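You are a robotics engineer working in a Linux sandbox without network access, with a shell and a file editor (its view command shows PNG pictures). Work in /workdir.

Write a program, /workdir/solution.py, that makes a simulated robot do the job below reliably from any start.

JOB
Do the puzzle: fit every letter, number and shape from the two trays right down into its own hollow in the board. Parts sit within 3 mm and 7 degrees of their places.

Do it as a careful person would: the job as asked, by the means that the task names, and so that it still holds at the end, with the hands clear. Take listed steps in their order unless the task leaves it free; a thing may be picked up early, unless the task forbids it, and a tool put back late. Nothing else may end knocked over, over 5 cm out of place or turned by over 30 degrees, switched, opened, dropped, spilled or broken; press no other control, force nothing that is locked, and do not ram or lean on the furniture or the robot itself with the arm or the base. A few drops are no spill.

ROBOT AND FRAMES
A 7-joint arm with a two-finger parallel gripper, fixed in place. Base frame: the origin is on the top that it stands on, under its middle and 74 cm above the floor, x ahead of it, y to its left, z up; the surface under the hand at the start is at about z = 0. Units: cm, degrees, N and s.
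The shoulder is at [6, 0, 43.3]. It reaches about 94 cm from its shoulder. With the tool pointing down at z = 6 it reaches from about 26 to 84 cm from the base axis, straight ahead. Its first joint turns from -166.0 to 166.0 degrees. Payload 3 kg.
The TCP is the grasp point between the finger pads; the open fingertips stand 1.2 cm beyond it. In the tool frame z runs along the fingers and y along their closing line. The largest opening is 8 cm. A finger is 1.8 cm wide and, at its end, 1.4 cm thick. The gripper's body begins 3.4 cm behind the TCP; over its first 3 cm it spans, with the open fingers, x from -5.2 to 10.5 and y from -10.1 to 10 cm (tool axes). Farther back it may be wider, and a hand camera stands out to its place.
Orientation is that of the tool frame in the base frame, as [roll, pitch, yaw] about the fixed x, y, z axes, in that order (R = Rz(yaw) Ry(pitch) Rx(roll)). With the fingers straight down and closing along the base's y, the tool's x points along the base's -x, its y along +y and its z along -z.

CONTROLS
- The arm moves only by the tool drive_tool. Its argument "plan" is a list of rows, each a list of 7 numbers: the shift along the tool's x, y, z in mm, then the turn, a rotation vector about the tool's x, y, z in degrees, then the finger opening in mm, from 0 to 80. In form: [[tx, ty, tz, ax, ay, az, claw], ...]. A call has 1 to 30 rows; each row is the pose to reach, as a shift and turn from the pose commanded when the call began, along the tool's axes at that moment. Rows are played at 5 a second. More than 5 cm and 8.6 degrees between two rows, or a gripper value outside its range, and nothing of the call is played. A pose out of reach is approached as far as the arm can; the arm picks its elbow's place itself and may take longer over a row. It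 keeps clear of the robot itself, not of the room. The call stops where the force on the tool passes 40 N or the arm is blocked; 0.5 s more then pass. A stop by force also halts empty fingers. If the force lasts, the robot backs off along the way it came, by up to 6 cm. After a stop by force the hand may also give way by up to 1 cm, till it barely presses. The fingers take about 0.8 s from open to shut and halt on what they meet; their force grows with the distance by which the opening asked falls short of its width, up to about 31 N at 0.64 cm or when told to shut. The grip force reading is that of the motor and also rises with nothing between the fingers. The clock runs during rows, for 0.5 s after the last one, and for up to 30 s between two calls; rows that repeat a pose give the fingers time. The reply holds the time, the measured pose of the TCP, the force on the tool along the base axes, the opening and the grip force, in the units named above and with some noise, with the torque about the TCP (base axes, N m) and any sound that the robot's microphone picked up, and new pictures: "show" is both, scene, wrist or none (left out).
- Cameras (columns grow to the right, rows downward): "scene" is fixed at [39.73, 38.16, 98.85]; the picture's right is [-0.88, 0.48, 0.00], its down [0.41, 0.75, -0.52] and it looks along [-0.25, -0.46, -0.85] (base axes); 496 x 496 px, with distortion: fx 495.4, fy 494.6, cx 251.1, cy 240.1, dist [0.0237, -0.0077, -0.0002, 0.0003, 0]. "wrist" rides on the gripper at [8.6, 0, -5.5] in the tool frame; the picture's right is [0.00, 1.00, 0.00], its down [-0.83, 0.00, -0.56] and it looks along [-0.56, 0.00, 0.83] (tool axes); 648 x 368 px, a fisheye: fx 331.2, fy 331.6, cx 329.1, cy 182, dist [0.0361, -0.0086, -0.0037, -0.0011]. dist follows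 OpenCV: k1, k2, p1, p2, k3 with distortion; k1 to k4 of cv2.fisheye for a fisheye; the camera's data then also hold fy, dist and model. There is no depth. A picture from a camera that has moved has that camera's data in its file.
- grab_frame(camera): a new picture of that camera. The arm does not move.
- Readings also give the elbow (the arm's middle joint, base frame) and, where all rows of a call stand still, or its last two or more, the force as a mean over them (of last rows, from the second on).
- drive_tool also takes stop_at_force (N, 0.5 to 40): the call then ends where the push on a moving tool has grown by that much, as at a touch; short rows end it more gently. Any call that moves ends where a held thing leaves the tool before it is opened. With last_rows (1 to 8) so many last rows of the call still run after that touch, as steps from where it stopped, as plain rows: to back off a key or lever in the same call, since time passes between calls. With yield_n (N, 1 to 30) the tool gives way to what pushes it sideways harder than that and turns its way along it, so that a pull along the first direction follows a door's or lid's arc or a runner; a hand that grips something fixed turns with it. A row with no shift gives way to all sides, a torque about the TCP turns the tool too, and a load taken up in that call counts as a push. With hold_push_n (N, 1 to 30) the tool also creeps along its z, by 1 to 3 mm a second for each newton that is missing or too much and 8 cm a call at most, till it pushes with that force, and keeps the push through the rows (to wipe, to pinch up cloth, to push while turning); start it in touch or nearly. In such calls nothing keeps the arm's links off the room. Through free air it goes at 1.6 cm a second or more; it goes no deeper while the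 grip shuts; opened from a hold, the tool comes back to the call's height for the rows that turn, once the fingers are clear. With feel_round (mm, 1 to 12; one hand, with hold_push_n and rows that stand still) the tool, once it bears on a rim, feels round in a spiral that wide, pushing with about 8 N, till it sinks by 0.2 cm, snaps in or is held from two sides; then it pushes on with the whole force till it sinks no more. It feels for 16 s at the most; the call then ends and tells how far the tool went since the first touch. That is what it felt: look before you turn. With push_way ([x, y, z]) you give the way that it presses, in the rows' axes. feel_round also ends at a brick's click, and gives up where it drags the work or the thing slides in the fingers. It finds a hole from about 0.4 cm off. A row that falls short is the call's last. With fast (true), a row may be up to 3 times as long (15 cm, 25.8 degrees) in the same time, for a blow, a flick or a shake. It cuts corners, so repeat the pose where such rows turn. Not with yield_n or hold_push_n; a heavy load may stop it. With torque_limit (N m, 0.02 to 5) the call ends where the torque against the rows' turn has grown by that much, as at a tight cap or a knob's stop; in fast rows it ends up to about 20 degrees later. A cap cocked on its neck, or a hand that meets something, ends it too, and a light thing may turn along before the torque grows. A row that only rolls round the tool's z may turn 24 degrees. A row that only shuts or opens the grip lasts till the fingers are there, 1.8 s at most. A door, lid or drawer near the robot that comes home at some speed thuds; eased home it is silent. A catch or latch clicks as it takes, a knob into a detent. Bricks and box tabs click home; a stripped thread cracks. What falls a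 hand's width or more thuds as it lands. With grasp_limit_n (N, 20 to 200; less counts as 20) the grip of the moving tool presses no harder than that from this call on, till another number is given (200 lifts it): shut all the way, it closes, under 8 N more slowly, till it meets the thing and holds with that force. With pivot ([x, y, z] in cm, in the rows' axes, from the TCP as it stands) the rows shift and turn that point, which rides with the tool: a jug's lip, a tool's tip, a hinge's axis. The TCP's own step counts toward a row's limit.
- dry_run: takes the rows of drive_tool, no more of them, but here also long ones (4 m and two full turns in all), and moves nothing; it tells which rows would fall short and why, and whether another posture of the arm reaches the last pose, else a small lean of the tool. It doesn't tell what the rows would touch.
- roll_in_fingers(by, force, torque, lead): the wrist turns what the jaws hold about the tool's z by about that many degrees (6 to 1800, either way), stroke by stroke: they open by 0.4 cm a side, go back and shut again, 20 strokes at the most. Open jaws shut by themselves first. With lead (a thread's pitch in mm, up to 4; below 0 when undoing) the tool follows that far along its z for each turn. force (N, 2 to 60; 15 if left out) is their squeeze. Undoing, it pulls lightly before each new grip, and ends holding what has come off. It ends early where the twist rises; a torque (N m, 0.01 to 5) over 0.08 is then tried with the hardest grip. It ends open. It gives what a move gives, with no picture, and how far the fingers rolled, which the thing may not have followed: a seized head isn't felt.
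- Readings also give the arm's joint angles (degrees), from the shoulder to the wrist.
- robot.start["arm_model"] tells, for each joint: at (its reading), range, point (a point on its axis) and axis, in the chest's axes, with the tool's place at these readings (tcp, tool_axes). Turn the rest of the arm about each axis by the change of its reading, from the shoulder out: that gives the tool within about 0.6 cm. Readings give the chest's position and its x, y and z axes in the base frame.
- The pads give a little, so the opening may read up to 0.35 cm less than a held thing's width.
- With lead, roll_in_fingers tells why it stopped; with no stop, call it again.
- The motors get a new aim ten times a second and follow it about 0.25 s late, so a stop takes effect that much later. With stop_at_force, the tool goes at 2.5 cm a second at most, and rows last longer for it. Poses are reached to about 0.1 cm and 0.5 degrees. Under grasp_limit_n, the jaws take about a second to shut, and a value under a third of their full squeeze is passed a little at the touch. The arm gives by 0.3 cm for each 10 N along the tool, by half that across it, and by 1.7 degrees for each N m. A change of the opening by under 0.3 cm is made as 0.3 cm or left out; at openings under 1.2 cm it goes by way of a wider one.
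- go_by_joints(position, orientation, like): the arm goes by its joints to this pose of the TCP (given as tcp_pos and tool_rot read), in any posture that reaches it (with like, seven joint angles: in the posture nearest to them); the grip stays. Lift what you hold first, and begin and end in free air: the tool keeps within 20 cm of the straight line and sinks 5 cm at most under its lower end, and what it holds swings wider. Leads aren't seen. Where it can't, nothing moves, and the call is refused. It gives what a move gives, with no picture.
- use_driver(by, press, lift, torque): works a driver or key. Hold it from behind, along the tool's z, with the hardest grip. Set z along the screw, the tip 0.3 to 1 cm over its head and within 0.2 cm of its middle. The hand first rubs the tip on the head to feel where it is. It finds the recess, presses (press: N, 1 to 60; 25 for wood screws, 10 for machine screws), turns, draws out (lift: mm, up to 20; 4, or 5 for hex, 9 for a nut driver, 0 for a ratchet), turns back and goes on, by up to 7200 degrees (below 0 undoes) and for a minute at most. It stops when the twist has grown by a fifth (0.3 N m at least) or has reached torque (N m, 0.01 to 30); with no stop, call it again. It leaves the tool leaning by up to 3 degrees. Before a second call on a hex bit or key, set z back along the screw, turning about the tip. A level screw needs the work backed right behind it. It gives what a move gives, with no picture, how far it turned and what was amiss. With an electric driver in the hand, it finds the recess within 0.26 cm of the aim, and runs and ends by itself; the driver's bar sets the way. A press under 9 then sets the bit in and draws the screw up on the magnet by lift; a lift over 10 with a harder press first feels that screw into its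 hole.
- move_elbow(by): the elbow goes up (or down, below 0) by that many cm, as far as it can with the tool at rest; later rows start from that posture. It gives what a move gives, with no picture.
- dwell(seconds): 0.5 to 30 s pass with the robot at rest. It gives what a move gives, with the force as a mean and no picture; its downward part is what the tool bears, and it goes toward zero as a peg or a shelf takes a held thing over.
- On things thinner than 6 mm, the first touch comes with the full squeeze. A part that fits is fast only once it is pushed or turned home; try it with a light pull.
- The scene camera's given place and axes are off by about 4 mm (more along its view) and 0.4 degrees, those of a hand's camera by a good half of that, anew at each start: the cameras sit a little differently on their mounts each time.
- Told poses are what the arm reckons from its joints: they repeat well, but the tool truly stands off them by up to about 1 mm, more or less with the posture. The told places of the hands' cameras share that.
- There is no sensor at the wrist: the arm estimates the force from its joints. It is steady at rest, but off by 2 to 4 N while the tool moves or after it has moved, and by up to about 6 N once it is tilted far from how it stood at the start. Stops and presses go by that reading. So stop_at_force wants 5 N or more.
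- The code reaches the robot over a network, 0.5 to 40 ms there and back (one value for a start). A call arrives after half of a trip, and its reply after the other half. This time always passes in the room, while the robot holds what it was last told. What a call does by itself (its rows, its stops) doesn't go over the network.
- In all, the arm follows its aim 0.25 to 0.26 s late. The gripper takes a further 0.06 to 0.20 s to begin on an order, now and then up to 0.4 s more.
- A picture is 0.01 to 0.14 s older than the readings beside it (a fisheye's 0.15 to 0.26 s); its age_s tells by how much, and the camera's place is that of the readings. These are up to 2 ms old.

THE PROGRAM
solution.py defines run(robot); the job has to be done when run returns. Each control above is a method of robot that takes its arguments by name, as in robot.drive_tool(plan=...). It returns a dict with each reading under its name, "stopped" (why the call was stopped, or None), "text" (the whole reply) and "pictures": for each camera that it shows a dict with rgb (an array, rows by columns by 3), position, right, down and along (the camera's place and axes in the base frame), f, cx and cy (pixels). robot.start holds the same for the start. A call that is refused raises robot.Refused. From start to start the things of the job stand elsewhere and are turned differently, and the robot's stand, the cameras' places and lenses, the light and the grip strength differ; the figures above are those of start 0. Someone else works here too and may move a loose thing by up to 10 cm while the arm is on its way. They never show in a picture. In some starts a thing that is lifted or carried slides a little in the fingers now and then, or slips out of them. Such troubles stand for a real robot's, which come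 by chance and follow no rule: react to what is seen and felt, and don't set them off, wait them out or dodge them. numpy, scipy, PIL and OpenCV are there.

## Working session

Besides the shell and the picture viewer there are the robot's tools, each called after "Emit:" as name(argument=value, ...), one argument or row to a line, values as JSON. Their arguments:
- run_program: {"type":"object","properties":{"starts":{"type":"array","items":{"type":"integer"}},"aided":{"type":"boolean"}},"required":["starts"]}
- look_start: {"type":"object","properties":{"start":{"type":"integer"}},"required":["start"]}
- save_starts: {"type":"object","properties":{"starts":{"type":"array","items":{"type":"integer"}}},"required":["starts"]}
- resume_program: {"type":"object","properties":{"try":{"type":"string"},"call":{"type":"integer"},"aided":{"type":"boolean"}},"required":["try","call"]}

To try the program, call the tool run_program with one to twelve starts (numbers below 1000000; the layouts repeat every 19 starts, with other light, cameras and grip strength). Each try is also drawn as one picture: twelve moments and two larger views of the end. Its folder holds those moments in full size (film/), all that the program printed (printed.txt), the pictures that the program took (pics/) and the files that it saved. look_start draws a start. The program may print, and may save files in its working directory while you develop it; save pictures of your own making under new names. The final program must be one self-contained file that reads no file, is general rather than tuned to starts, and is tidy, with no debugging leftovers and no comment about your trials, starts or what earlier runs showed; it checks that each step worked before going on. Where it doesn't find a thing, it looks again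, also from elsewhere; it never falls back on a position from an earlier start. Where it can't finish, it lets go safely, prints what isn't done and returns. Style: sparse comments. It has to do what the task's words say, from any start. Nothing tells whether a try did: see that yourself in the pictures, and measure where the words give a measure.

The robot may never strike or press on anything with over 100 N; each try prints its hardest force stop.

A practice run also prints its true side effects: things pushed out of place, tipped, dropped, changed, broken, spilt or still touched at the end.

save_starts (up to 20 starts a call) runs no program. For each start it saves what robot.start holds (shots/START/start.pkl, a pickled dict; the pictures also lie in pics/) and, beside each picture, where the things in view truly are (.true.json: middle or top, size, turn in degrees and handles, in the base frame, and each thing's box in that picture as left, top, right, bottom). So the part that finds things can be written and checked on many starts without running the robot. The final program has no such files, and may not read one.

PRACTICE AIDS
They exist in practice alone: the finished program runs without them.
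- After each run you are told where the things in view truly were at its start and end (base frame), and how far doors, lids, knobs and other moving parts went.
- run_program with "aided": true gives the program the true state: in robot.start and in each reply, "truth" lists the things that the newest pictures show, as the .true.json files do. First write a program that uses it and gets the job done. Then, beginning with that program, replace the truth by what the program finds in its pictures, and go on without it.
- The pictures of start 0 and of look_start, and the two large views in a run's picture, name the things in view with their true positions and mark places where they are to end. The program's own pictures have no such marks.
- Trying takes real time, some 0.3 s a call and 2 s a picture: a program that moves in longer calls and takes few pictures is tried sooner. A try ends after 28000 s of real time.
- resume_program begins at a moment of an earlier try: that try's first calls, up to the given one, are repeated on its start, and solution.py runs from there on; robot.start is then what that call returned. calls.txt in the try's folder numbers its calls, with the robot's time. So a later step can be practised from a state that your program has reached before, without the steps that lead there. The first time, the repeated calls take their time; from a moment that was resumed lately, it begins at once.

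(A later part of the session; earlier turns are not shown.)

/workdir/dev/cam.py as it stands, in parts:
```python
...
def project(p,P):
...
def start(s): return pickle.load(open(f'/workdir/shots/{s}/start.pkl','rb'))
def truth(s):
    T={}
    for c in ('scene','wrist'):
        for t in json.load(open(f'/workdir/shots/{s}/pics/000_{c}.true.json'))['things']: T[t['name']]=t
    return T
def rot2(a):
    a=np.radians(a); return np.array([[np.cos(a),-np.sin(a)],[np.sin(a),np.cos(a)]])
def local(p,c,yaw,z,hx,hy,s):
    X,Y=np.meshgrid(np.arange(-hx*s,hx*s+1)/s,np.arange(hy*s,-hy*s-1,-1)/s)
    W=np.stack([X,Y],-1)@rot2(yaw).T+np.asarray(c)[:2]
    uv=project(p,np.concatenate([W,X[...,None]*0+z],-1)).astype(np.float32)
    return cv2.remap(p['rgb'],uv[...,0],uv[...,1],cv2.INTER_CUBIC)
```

```bash
cd /workdir; head -22 runs/004_start2/printed.txt | cut -c1-170; grep -E '^(go|want|STOP)' runs/004_start2/printed.txt | sed -n '8,46p' | sed 's/ t [0-9].*//' | cut -c1-130; cd dev; python3 -c "
from cam import *
L=pickle.load(open('../runs/004_start2/log.pkl','rb'))
S=[d['pictures']['scene']['rgb'] for d in L if 'scene' in d['pictures']][1:5]
W=[d['pictures']['wrist']['rgb'] for d in L if 'wrist' in d['pictures']]
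print(len(W))
cv2.imwrite('t.png',np.hstack(S)[...,::-1])
sel=[5,6,9,11,15,16,18,19,25,26,30,32]
cv2.imwrite('t2.png',np.vstack([np.hstack([W[i] for i in sel[j:j+3]]) for j in range(0,12,3)])[...,::-1])
"
```

```text
go [40. 25. 25.] err [ 0.   -0.04  0.01] [0.06 0.06 0.05] F [1.9, 1.4, 2.1] w 8.0 0.1 t 2.1 [35.0, 12.0, 2.8, 130.0, -4.4, 67.9, -4.5]
[0, 20, 9] 90 45 would fall short: row 2 (row 2: the arm would meet the robot's body; short by 3.3 cm and 0.0 degrees; no clear posture reaches the last pose from here)
[0, 23.5, 9] 90 45 every row is in reach
[0, 25, 9] 90 45 every row is in reach
[0, 27, 9] 90 45 every row is in reach
[5, 28, 3] 90 20 every row is in reach
[5, 32, 3] 90 0 would fall short: row 2 (row 2: the arm would meet the robot's body; short by 0.5 cm and 1.0 degrees; no clear posture reaches the last pose from here; it
[5, 34, 3] 90 0 every row is in reach
[5, 36, 3] 90 0 every row is in reach
[17, 19, 3] 0 20 every row is in reach
[17, 19, 3] 0 25 every row is in reach
[17, 19, 3] 0 30 every row is in reach
[17, 26, 3] 0 20 every row is in reach
[17, 26, 3] 0 10 every row is in reach
[20.3, -0.7, 3] 0 35 would fall short: row 2 (row 2: the arm would meet the robot's body; short by 0.9 cm and 1.0 degrees; no clear posture reaches the last pose from her
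[20.3, -0.7, 3] 0 40 every row is in reach
[20.3, -0.7, 3] 0 45 every row is in reach
[20.3, -0.7, 3] 0 50 every row is in reach
[22, -0.7, 3] 0 35 every row is in reach
[24, -0.7, 3] 0 25 every row is in reach
[26, -0.7, 3] 0 10 every row is in reach
[28, -0.7, 3] 0 0 every row is in reach
go [20.07 36.56  8.9 ] err [-0.02  0.   -0.02] [-0.01  0.22  0.1 ] F [-0.3, 0.3, 1.4] w 5.62 0.1
go [20.07 36.56  2.9 ] err [0.04 0.03 0.05] [-0.01  0.22  0.1 ] F [0.7, 1.3, 2.5] w 5.62 0.0
go [20.07 36.56  2.9 ] err [0.04 0.04 0.06] [-0.01  0.22  0.1 ] F [0.6, 1.4, 2.4] w 4.25 38.2
go [20.07 36.56  6.9 ] err [ 0.03 -0.04 -0.02] [-0.01  0.22  0.1 ] F [0.1, 1.0, -0.7] w 4.25 38.0
go [37.1   1.49  7.  ] err [ 0.   -0.06  0.03] [ 0.09 -0.21 -0.15] F [-0.2, 2.0, 1.2] w 4.25 38.2
go [37.1   1.49  4.5 ] err [-0.04  0.04 -0.02] [ 0.09 -0.11 -0.15] F [0.2, 0.4, 1.9] w 4.25 37.9
go [37.14  1.44  4.52] err [-0.04  0.01  0.04] [ 0.09 -0.11 -0.15] F [-0.2, 1.5, 1.1] w 4.25 38.0
want [37.09840749  1.48592923  4.        ]
STOPPED stopped in row 8: the force on the tool changed by as much as was asked; the commanded pose now lies on the row's line, as
go [37.14  1.44  2.52] err [0.03 0.01 0.89] [ 0.09 -0.11 -0.15] F [0.6, 0.5, 2.8] w 4.25 38.1
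go [37.17  1.45  3.41] err [0. 0. 0.] [0. 0. 0.] F [1.0, 0.7, 1.8] w 5.26 0.1
go [37.17  1.45  8.41] err [-0.06 -0.02  0.06] [0. 0. 0.] F [1.2, 1.3, -0.5] w 5.26 0.0
go [ 21.65 -29.94   9.2 ] err [-0.03 -0.05  0.15] [-0.19  0.01  0.11] F [0.0, 0.9, 0.9] w 5.26 0.1
go [ 21.65 -29.94   3.2 ] err [-0.   -0.02  0.11] [-0.13  0.09  0.11] F [-0.3, 0.9, 1.2] w 5.26 0.1
go [ 21.65 -29.94   3.2 ] err [-0.   -0.02  0.12] [-0.13  0.09  0.11] F [-0.4, 0.9, 1.5] w 3.9 38.0
go [ 21.65 -29.94   7.2 ] err [ 0.01 -0.04  0.14] [-0.13  0.09  0.11] F [0.6, -0.5, 0.4] w 3.9 37.9
go [29.09  2.06  7.3 ] err [ 0.04 -0.05  0.05] [-0.25  0.02  0.12] F [-0.9, -0.3, 1.3] w 3.9 38.4
go [29.09  2.06  4.8 ] err [ 0.01 -0.12  0.07] [-0.25  0.02  0.22] F [0.5, 0.1, 0.8] w 3.9 37.7
go [29.08  2.17  4.73] err [-0.02 -0.11  0.03] [-0.25  0.02  0.12] F [0.9, -1.4, 1.1] w 3.9 38.3
want [29.09237117  2.05537321  4.29920125]
STOPPED stopped in row 6: the force on the tool changed by as much as was asked; the commanded pose now lies on the row's line, as
go [29.08  2.17  2.73] err [-0.01 -0.08  1.09] [-0.33  0.02  0.18] F [0.5, 0.7, 3.0] w 3.9 37.5
go [29.07  2.09  3.82] err [0. 0. 0.] [ 0.08 -0.01  0.04] F [0.3, 0.7, 2.4] w 4.8 0.0
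go [29.07  2.09  8.82] err [-0.02 -0.03  0.03] [ 0.08 -0.01  0.04] F [0.0, 0.2, 1.0] w 4.8 0.1
go [28.58 34.51  9.17] err [0.02 0.08 0.16] [ 0.33  0.25 -0.27] F [-0.1, -0.8, 0.7] w 5.11 0.1
go [28.58 34.51  3.17] err [-0.01  0.05  0.11] [ 0.33  0.25 -0.17] F [-0.2, 1.1, 2.1] w 5.11 0.1
go [28.58 34.51  3.17] err [-0.02  0.04  0.11] [ 0.33  0.25 -0.17] F [-0.1, 1.1, 2.4] w 3.67 37.4
go [28.58 34.51  7.17] err [0.03 0.01 0.14] [ 0.33  0.25 -0.17] F [-0.3, 1.5, -0.8] w 3.67 37.4
go [41.23 14.75  7.27] err [0.04 0.02 0.02] [-0.09  0.01 -0.01] F [0.1, 1.8, 0.3] w 3.67 37.7
go [41.23 14.75  4.77] err [0.05 0.03 0.02] [ 0.   -0.   -0.05] F [-1.0, 0.2, 1.8] w 3.67 38.0
go [41.19 14.72  4.75] err [0.03 0.06 0.02] [ 0.   -0.   -0.05] F [-0.3, 1.2, 1.1] w 3.67 38.3
want [41.23400465 14.75213986  4.26792578]
STOPPED stopped in row 7: the force on the tool changed by as much as was asked; the commanded pose now lies on the row's line, as
go [41.19 14.72  2.75] err [0.   0.06 1.02] [ 0.   -0.   -0.05] F [-0.5, -1.0, 2.2] w 3.67 37.3
go [41.19 14.78  3.77] err [0. 0. 0.] [0. 0. 0.] F [-0.1, -0.7, 1.8] w 4.64 0.0
go [41.19 14.78  8.77] err [-0.03 -0.06 -0.02] [0. 0. 0.] F [1.3, 0.8, -0.1] w 4.64 0.1
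go [ 30.03 -30.81   9.09] err [-0.04 -0.01 -0.16] [ 0.08 -0.21 -0.06] F [1.0, -0.2, 0.7] w 5.34 0.0
go [ 30.03 -30.81   3.09] err [-0.02  0.06 -0.12] [ 0.08 -0.21 -0.06] F [0.9, 1.0, 2.7] w 5.34 0.2
go [ 30.03 -30.81   3.09] err [-0.02  0.06 -0.12] [ 0.08 -0.21 -0.06] F [0.7, 1.0, 3.0] w 1.13 38.0
39
```

View /workdir/dev/t.png

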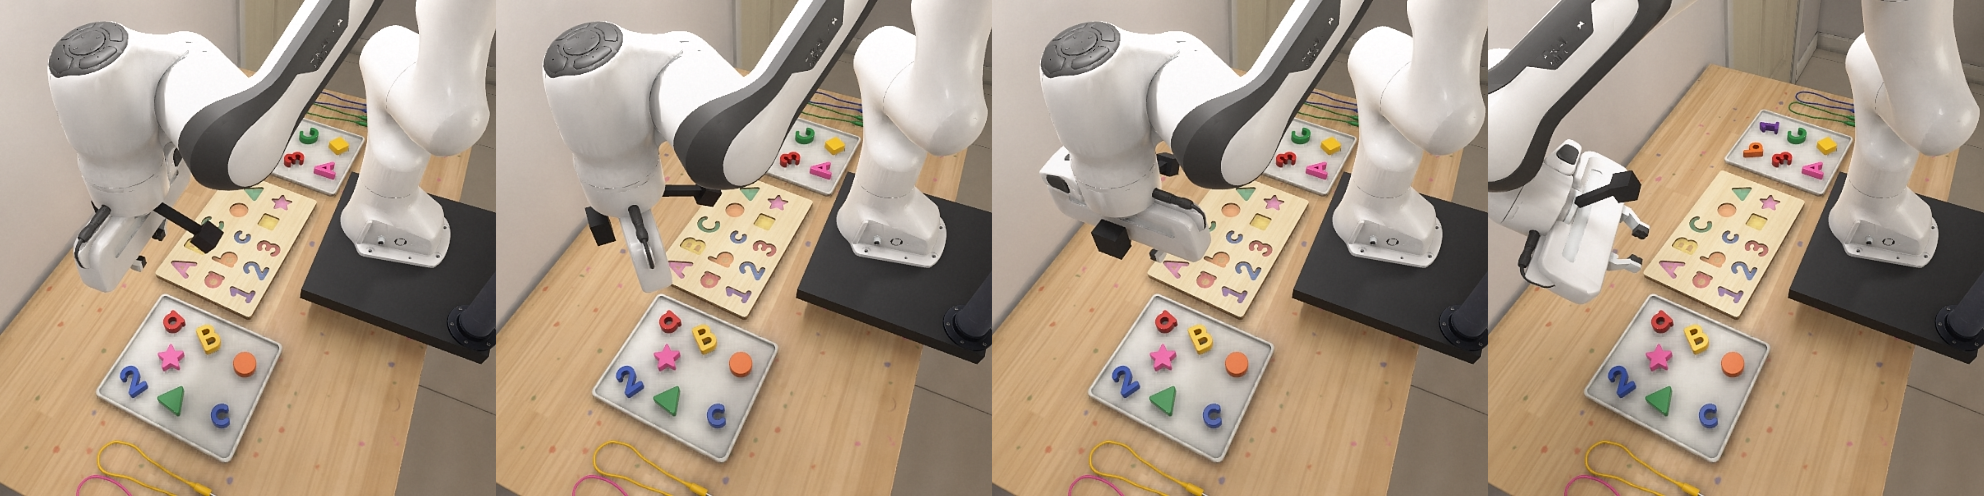

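View /workdir/dev/t2.png

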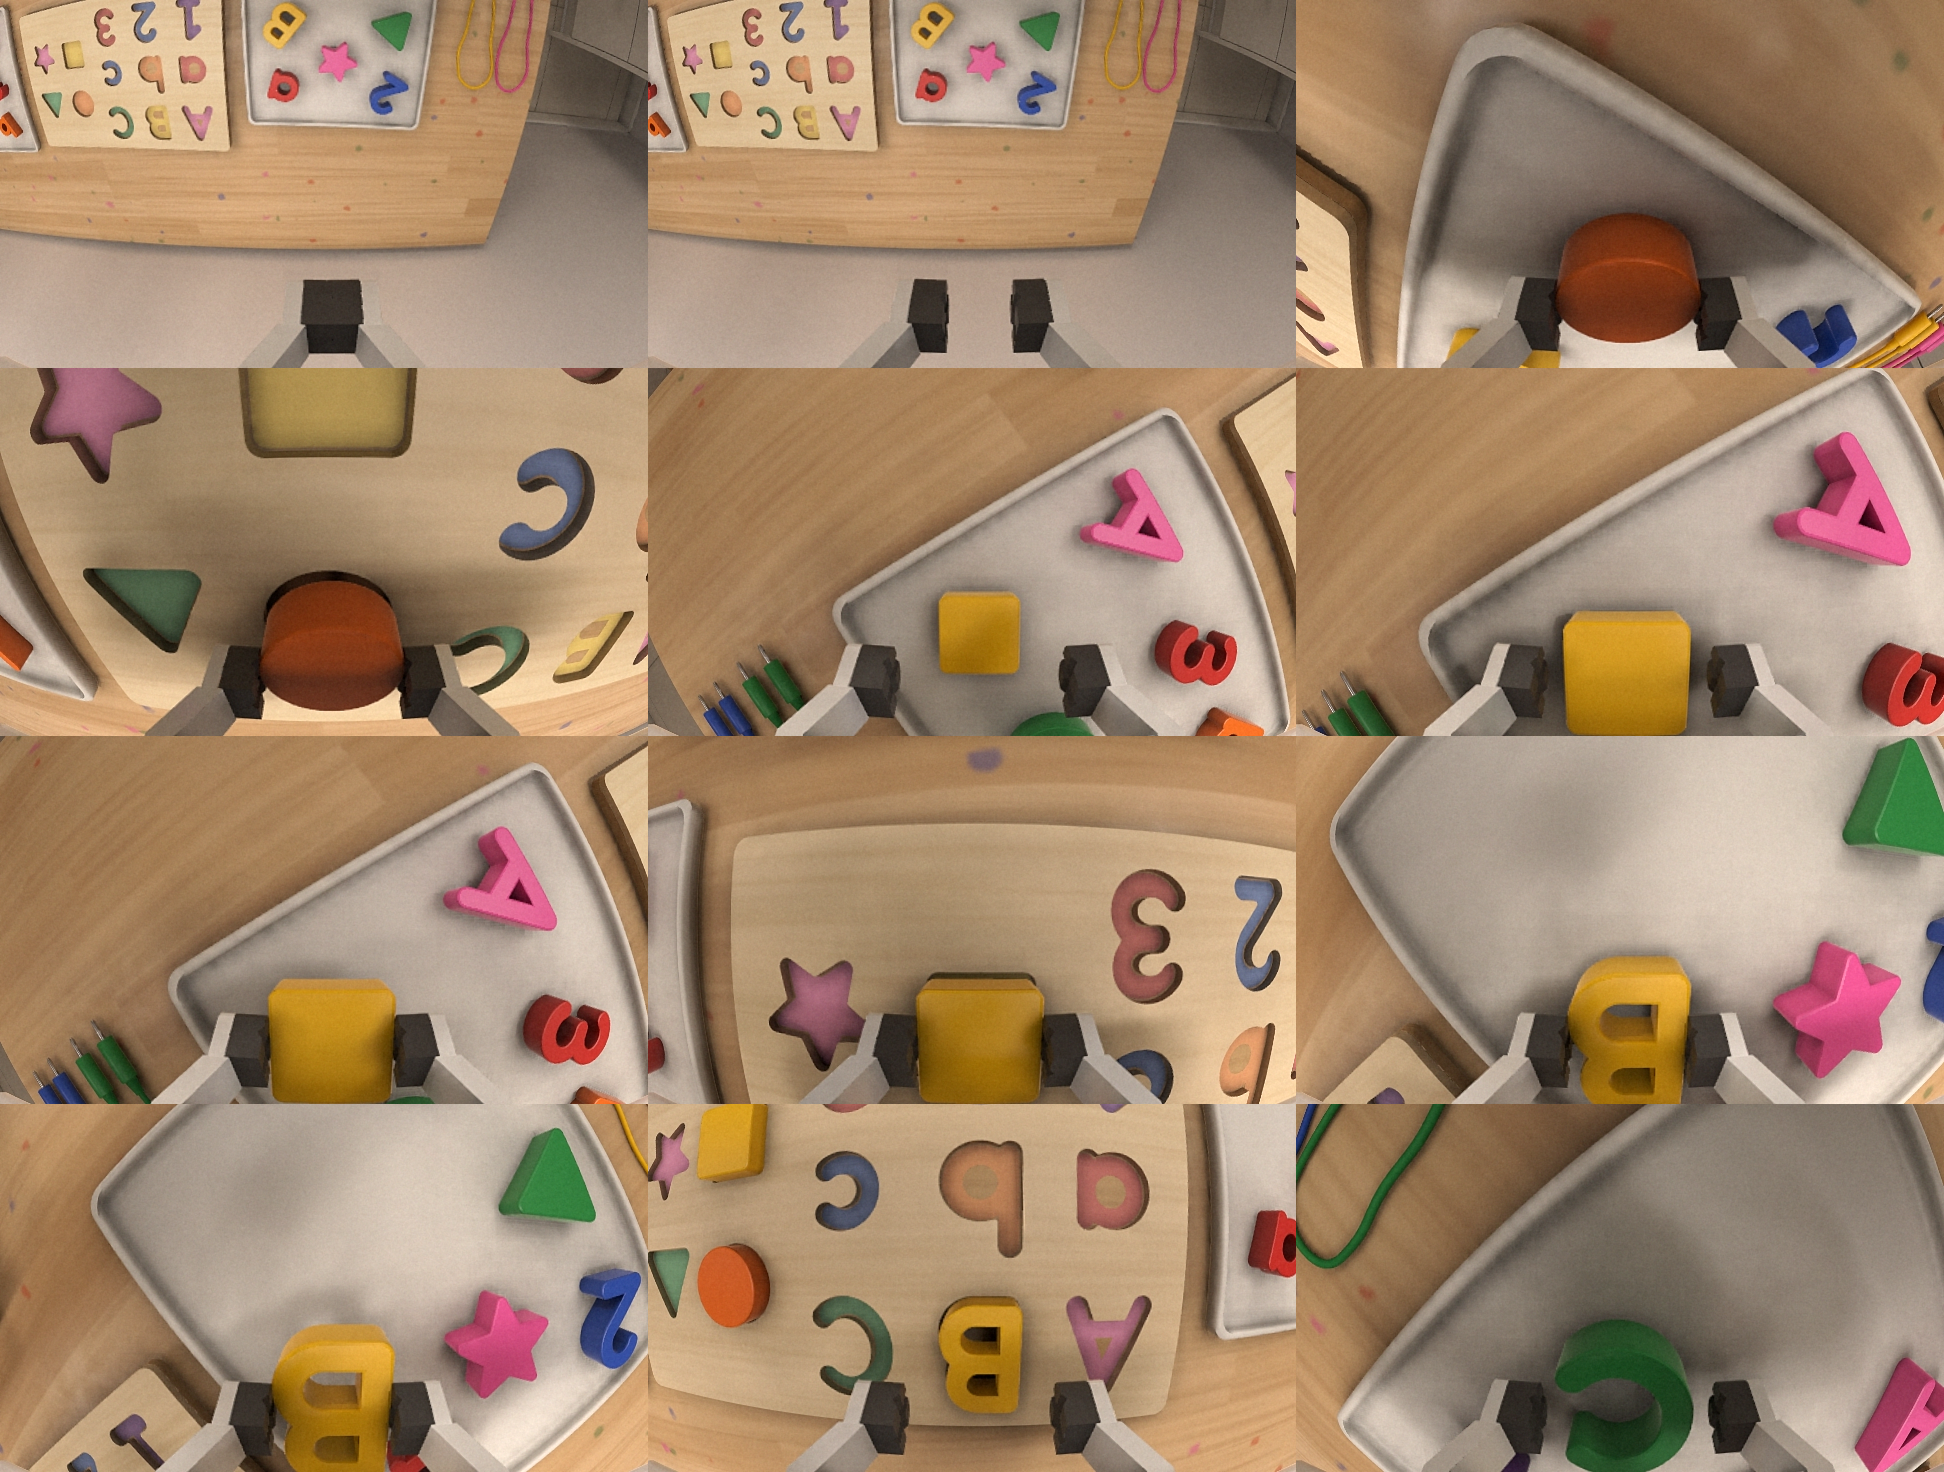

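```bash
cd /workdir/dev; cat > t.py <<'E'
from cam import *
from scipy.spatial.transform import Rotation as Rot
ims=[]
for s in (4,5,14,3,18,9):
    d=start(s);p=d['pictures']['scene']; R=Rot.from_euler('xyz',d['tool_rot'],degrees=True).as_matrix()
    X,Z=np.meshgrid(np.arange(-12,13,1/24),np.arange(-21,3,1/24))
    P=np.stack([X,0*X,Z],-1)@R.T+d['tcp_pos']
    uv=project(p,P).astype(np.float32); a=cv2.remap(p['rgb'],uv[...,0],uv[...,1],cv2.INTER_CUBIC)
    for v in range(0,600,48): a[::4,v]=(0,255,0)
    for v in range(24,576,48): a[v,::4]=(0,255,0)
    a[:,288]=(255,0,0);a[504]=(255,0,0)
    print(s,(R.T@(p['position']-d['tcp_pos'])).round(0))
    ims.append(a)
cv2.imwrite('t.png',np.vstack([np.hstack(ims[:3]),np.hstack(ims[3:])])[...,::-1])
ims=[]
for s in (2,4,14,13):
    d=start(s);p=d['pictures']['scene']; b=truth(s)['puzzle board']
    a=local(p,b['centre'],b['yaw'],0,90,55,4).copy()
    for v in range(0,a.shape[1],40): a[::4,v]=(0,255,0)
    for v in range(20,a.shape[0],40): a[v,::4]=(0,255,0)
    ims.append(a)
cv2.imwrite('t2.png',np.vstack([np.hstack(ims[:2]),np.hstack(ims[2:])])[...,::-1])
E
python3 t.py
```

```text
4 [  6.  79. -55.]
5 [ 19.  94. -40.]
14 [-14. 115. -40.]
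3 [-30.  77. -41.]
18 [-57. 101. -41.]
9 [-36. 136. -70.]
```

View /workdir/dev/t.png

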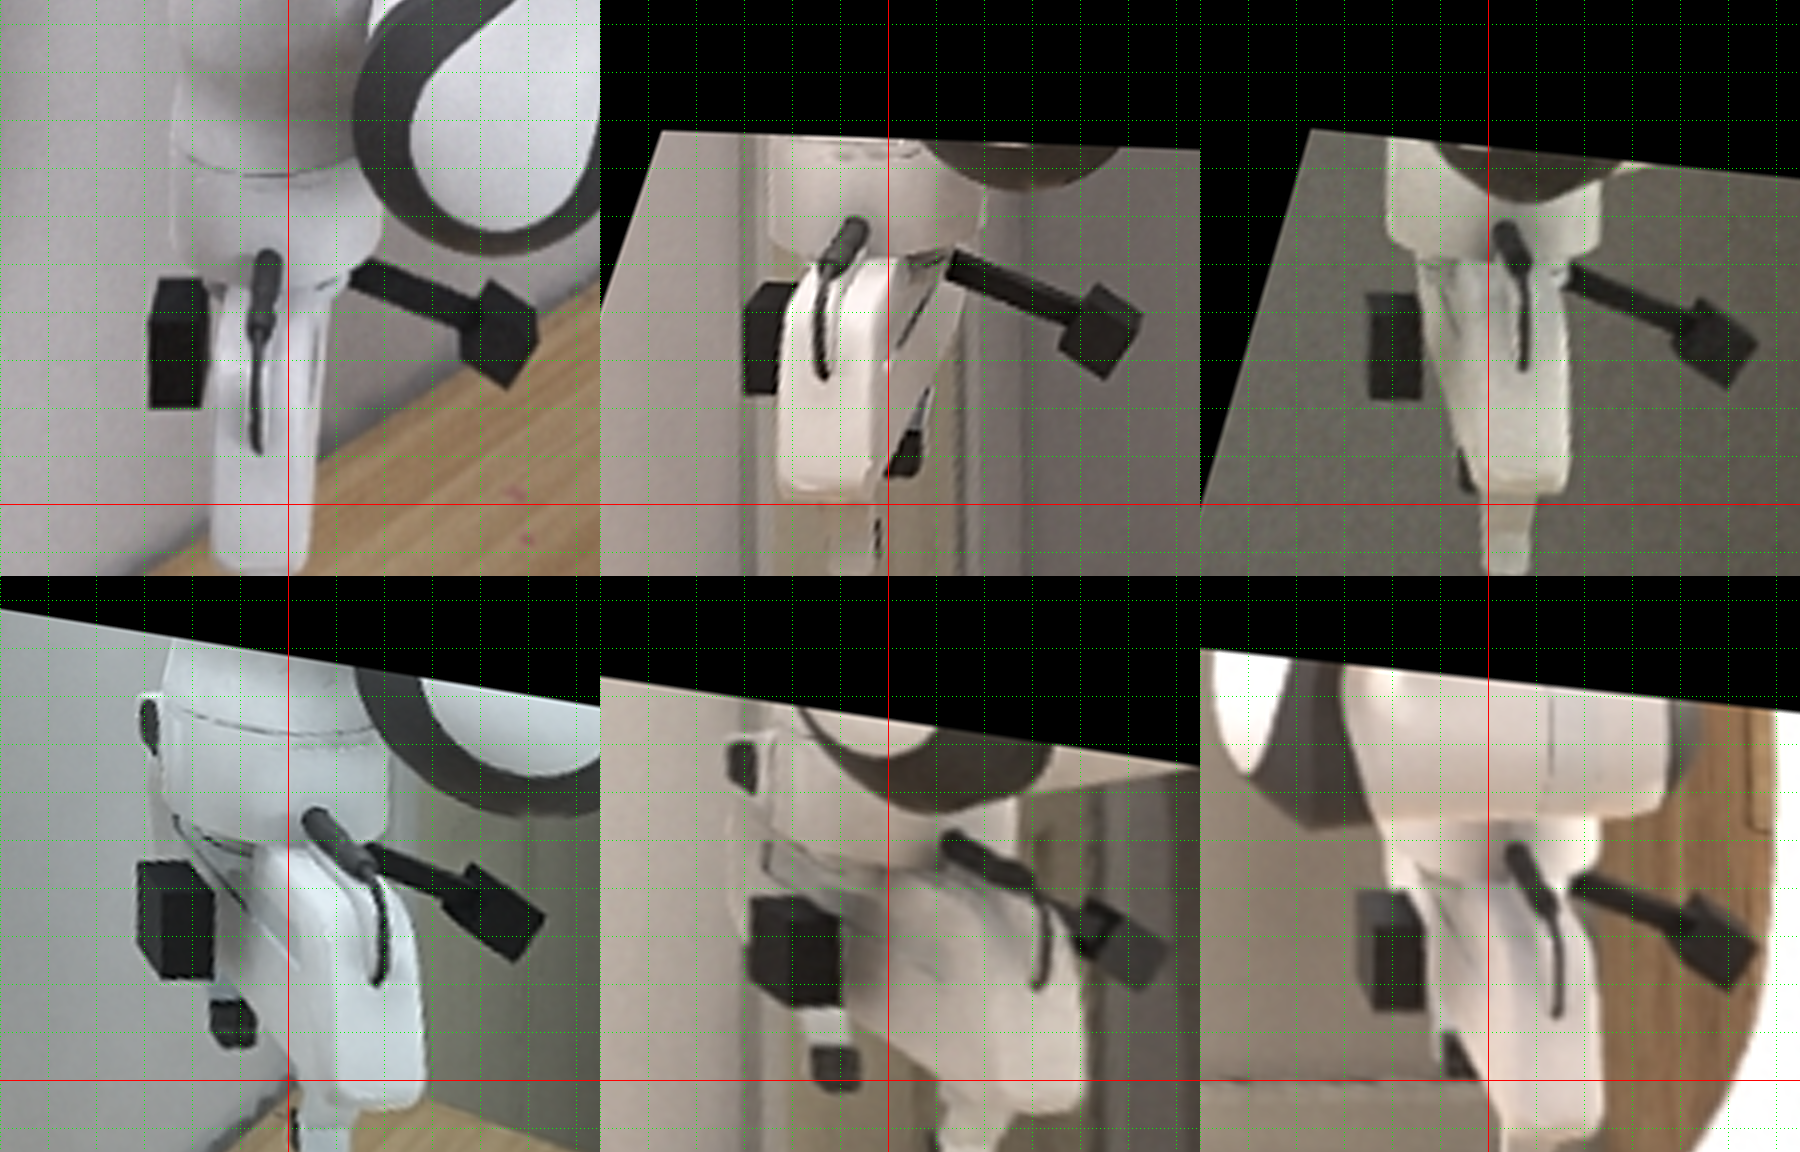

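View /workdir/dev/t2.png

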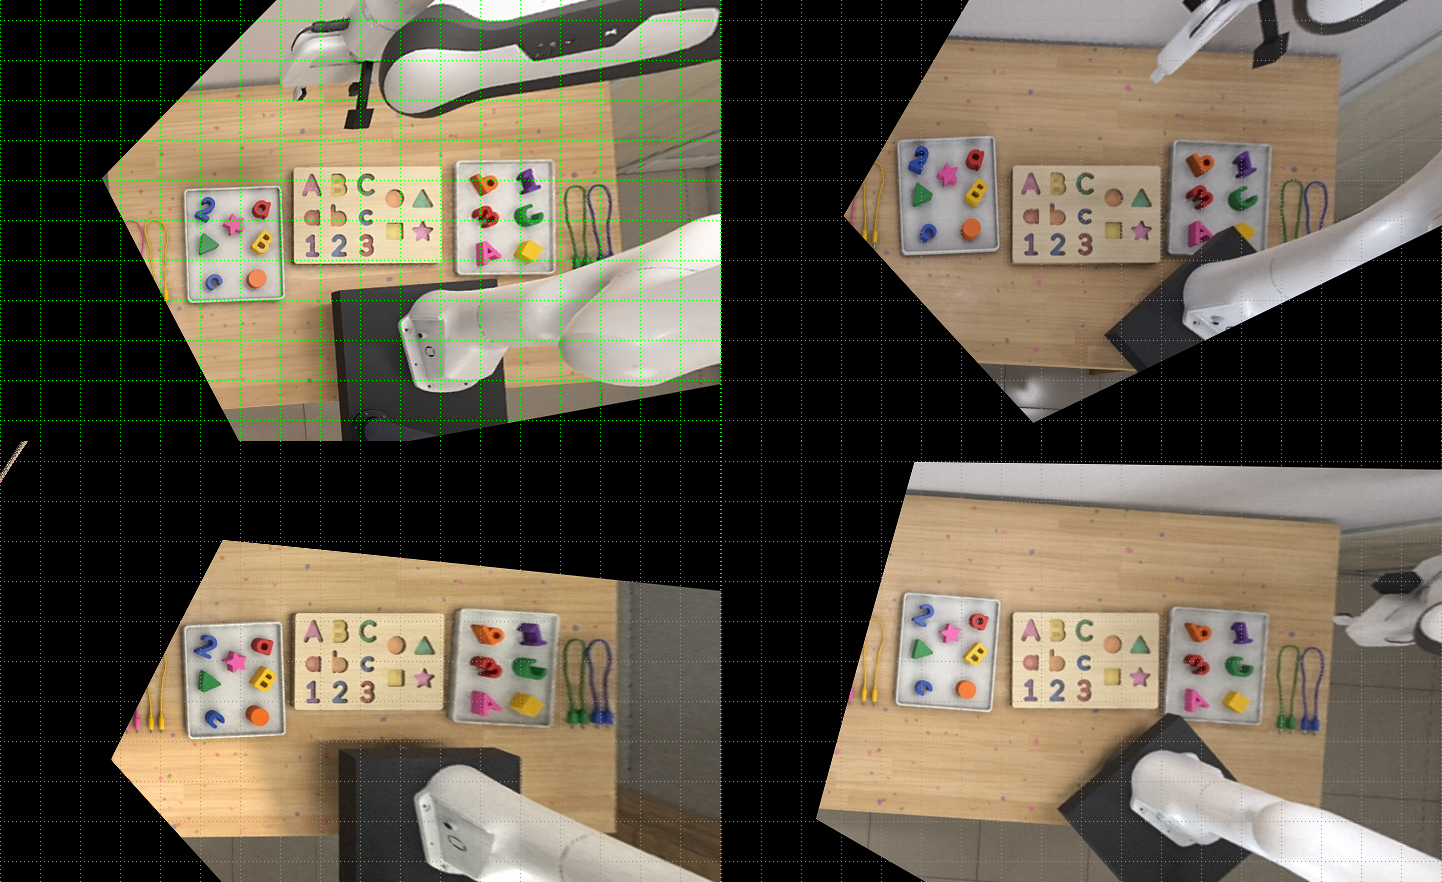

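Emit:
save_starts(
  starts=[100,101,102,103,104,105,106,107,108,109,110,111,112,113,114,115,116,117,118,119],
)

```text
shots/100: start.pkl, pics/000_scene.true.json, pics/000_wrist.true.json
shots/101: start.pkl, pics/000_scene.true.json, pics/000_wrist.true.json
shots/102: start.pkl, pics/000_scene.true.json, pics/000_wrist.true.json
shots/103: start.pkl, pics/000_scene.true.json, pics/000_wrist.true.json
shots/104: start.pkl, pics/000_scene.true.json, pics/000_wrist.true.json
shots/105: start.pkl, pics/000_scene.true.json, pics/000_wrist.true.json
shots/106: start.pkl, pics/000_scene.true.json, pics/000_wrist.true.json
shots/107: start.pkl, pics/000_scene.true.json, pics/000_wrist.true.json
shots/108: start.pkl, pics/000_scene.true.json, pics/000_wrist.true.json
shots/109: start.pkl, pics/000_scene.true.json, pics/000_wrist.true.json
shots/110: start.pkl, pics/000_scene.true.json, pics/000_wrist.true.json
shots/111: start.pkl, pics/000_scene.true.json, pics/000_wrist.true.json
shots/112: start.pkl, pics/000_scene.true.json, pics/000_wrist.true.json
shots/113: start.pkl, pics/000_scene.true.json, pics/000_wrist.true.json
shots/114: start.pkl, pics/000_scene.true.json, pics/000_wrist.true.json
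shots/115: start.pkl, pics/000_scene.true.json, pics/000_wrist.true.json
shots/116: start.pkl, pics/000_scene.true.json, pics/000_wrist.true.json
shots/117: start.pkl, pics/000_scene.true.json, pics/000_wrist.true.json
shots/118: start.pkl, pics/000_scene.true.json, pics/000_wrist.true.json
shots/119: start.pkl, pics/000_scene.true.json, pics/000_wrist.true.json
```

```bash
cd /workdir/dev; cat > col.py <<'E'
from cam import *
import os
IN={'capital a':(0,1.4),'capital b':(-1.35,0),'capital c':(-1.6,0),'small a':(1.3,0),'small b':(-1.3,0),'small c':(-1.1,0),'number one':(0,0),'number two':(0,-2.2),'number three':(.8,0.1),'circle':(0,0),'triangle':(0,-.5),'square':(0,0),'star':(0,0)}
COL={'capital a':'pink','capital b':'yellow','capital c':'green','small a':'red','small b':'orange','small c':'blue','number one':'purple','number two':'blue','number three':'red','circle':'orange','triangle':'green','square':'yellow','star':'pink'}
def smp(p,P):
    uv=project(p,P); h,w=p['rgb'].shape[:2]
    if not(3<uv[0]<w-4 and 3<uv[1]<(h-4 if h>400 else 262)): return None
    u,v=np.round(uv).astype(int); return p['rgb'][v-1:v+2,u-1:u+2].reshape(-1,3).mean(0)
D={}
for s in sorted(map(int,os.listdir('../shots'))):
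    d=start(s);T=truth(s); b=T['puzzle board']
    for c,p in d['pictures'].items():
        B=lambda u,v,z: smp(p,np.r_[rot2(b['yaw'])@[u,v]+b['centre'][:2],z])
        wood=[B(u,v,1.6) for u,v in ((3,0),(10,0),(10,9),(10,-9),(3,9),(-10,3.5),(-4,3.5),(-10,-3.5),(-16.8,3))]; wood=[w for w in wood if w is not None]
        if len(wood)<3: continue
        wood=np.median(wood,0); R={'wood':wood}
        for n,q in IN.items():
            t=T[n+' piece']; v=smp(p,np.r_[rot2(t['yaw'])@q+t['centre'][:2],2.5])
            if v is not None and (c=='wrist' or n in('circle','triangle','square','star','small a','number two','number one')): R[COL[n]]=v
        for n,q in {'f-orange':(6.5,4),'f-green':(13.3,3.4),'f-yellow':(6.5,-4),'f-pink':(13.3,-4.2)}.items():
            v=B(*q,1.0)
            if v is not None: R[n]=v
        v=B(0,20,0)
        if v is not None: R['table']=v
        for n in ('left puzzle tray','right puzzle tray'):
            if n in T:
                v=smp(p,np.r_[rot2(T[n]['yaw'])@[0,-4.3]+T[n]['centre'][:2],.5])
                if v is not None: R['tray']=v
        D[s,c]=R
pickle.dump(D,open('col.pkl','wb'))
W=np.array([R['wood'] for R in D.values()]); print(len(W),'wood',np.percentile(W,[0,10,50,90,100],axis=0).round(), np.percentile(W/W[:,1:2],[0,10,50,90,100],axis=0).round(2))
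im=np.full((800,1600,3),255,np.uint8)
for n in sorted({n for R in D.values() for n in R}):
    for k in (0,1):
        V=np.array([R[n]/(R['wood']/[220,195,150] if k else 1) for R in D.values() if n in R])
        if k: print(n,len(V),np.median(V,0).round())
        for v in V:
            q=v/v.sum(); x=(q[0]-q[1])*.707; y=(q[0]+q[1]-2*q[2])*.408
            cv2.circle(im,(int(300+800*k+x*900),int(420-y*900)),4,tuple(int(a) for a in np.median(V,0)),-1 if n[:2]!='f-' else 1)
cv2.imwrite('t.png',im[...,::-1])
E
python3 col.py
```

```text
64 wood [[173. 157. 129.]
 [194. 174. 146.]
 [228. 205. 168.]
 [247. 227. 188.]
 [255. 255. 215.]] [[1.   1.   0.76]
 [1.05 1.   0.78]
 [1.11 1.   0.83]
 [1.14 1.   0.85]
 [1.23 1.   0.9 ]]
blue 52 [ 77.  92. 145.]
f-green 54 [122. 154. 115.]
f-orange 56 [212. 152. 102.]
f-pink 52 [200. 134. 147.]
f-yellow 52 [213. 181. 101.]
green 59 [ 57. 133.  66.]
orange 60 [229. 113.  49.]
pink 59 [224.  93. 147.]
purple 47 [103.  65. 117.]
red 61 [182.  56.  47.]
table 58 [201. 162. 116.]
tray 46 [202. 191. 173.]
wood 64 [220. 195. 150.]
yellow 56 [223. 176.  45.]
```

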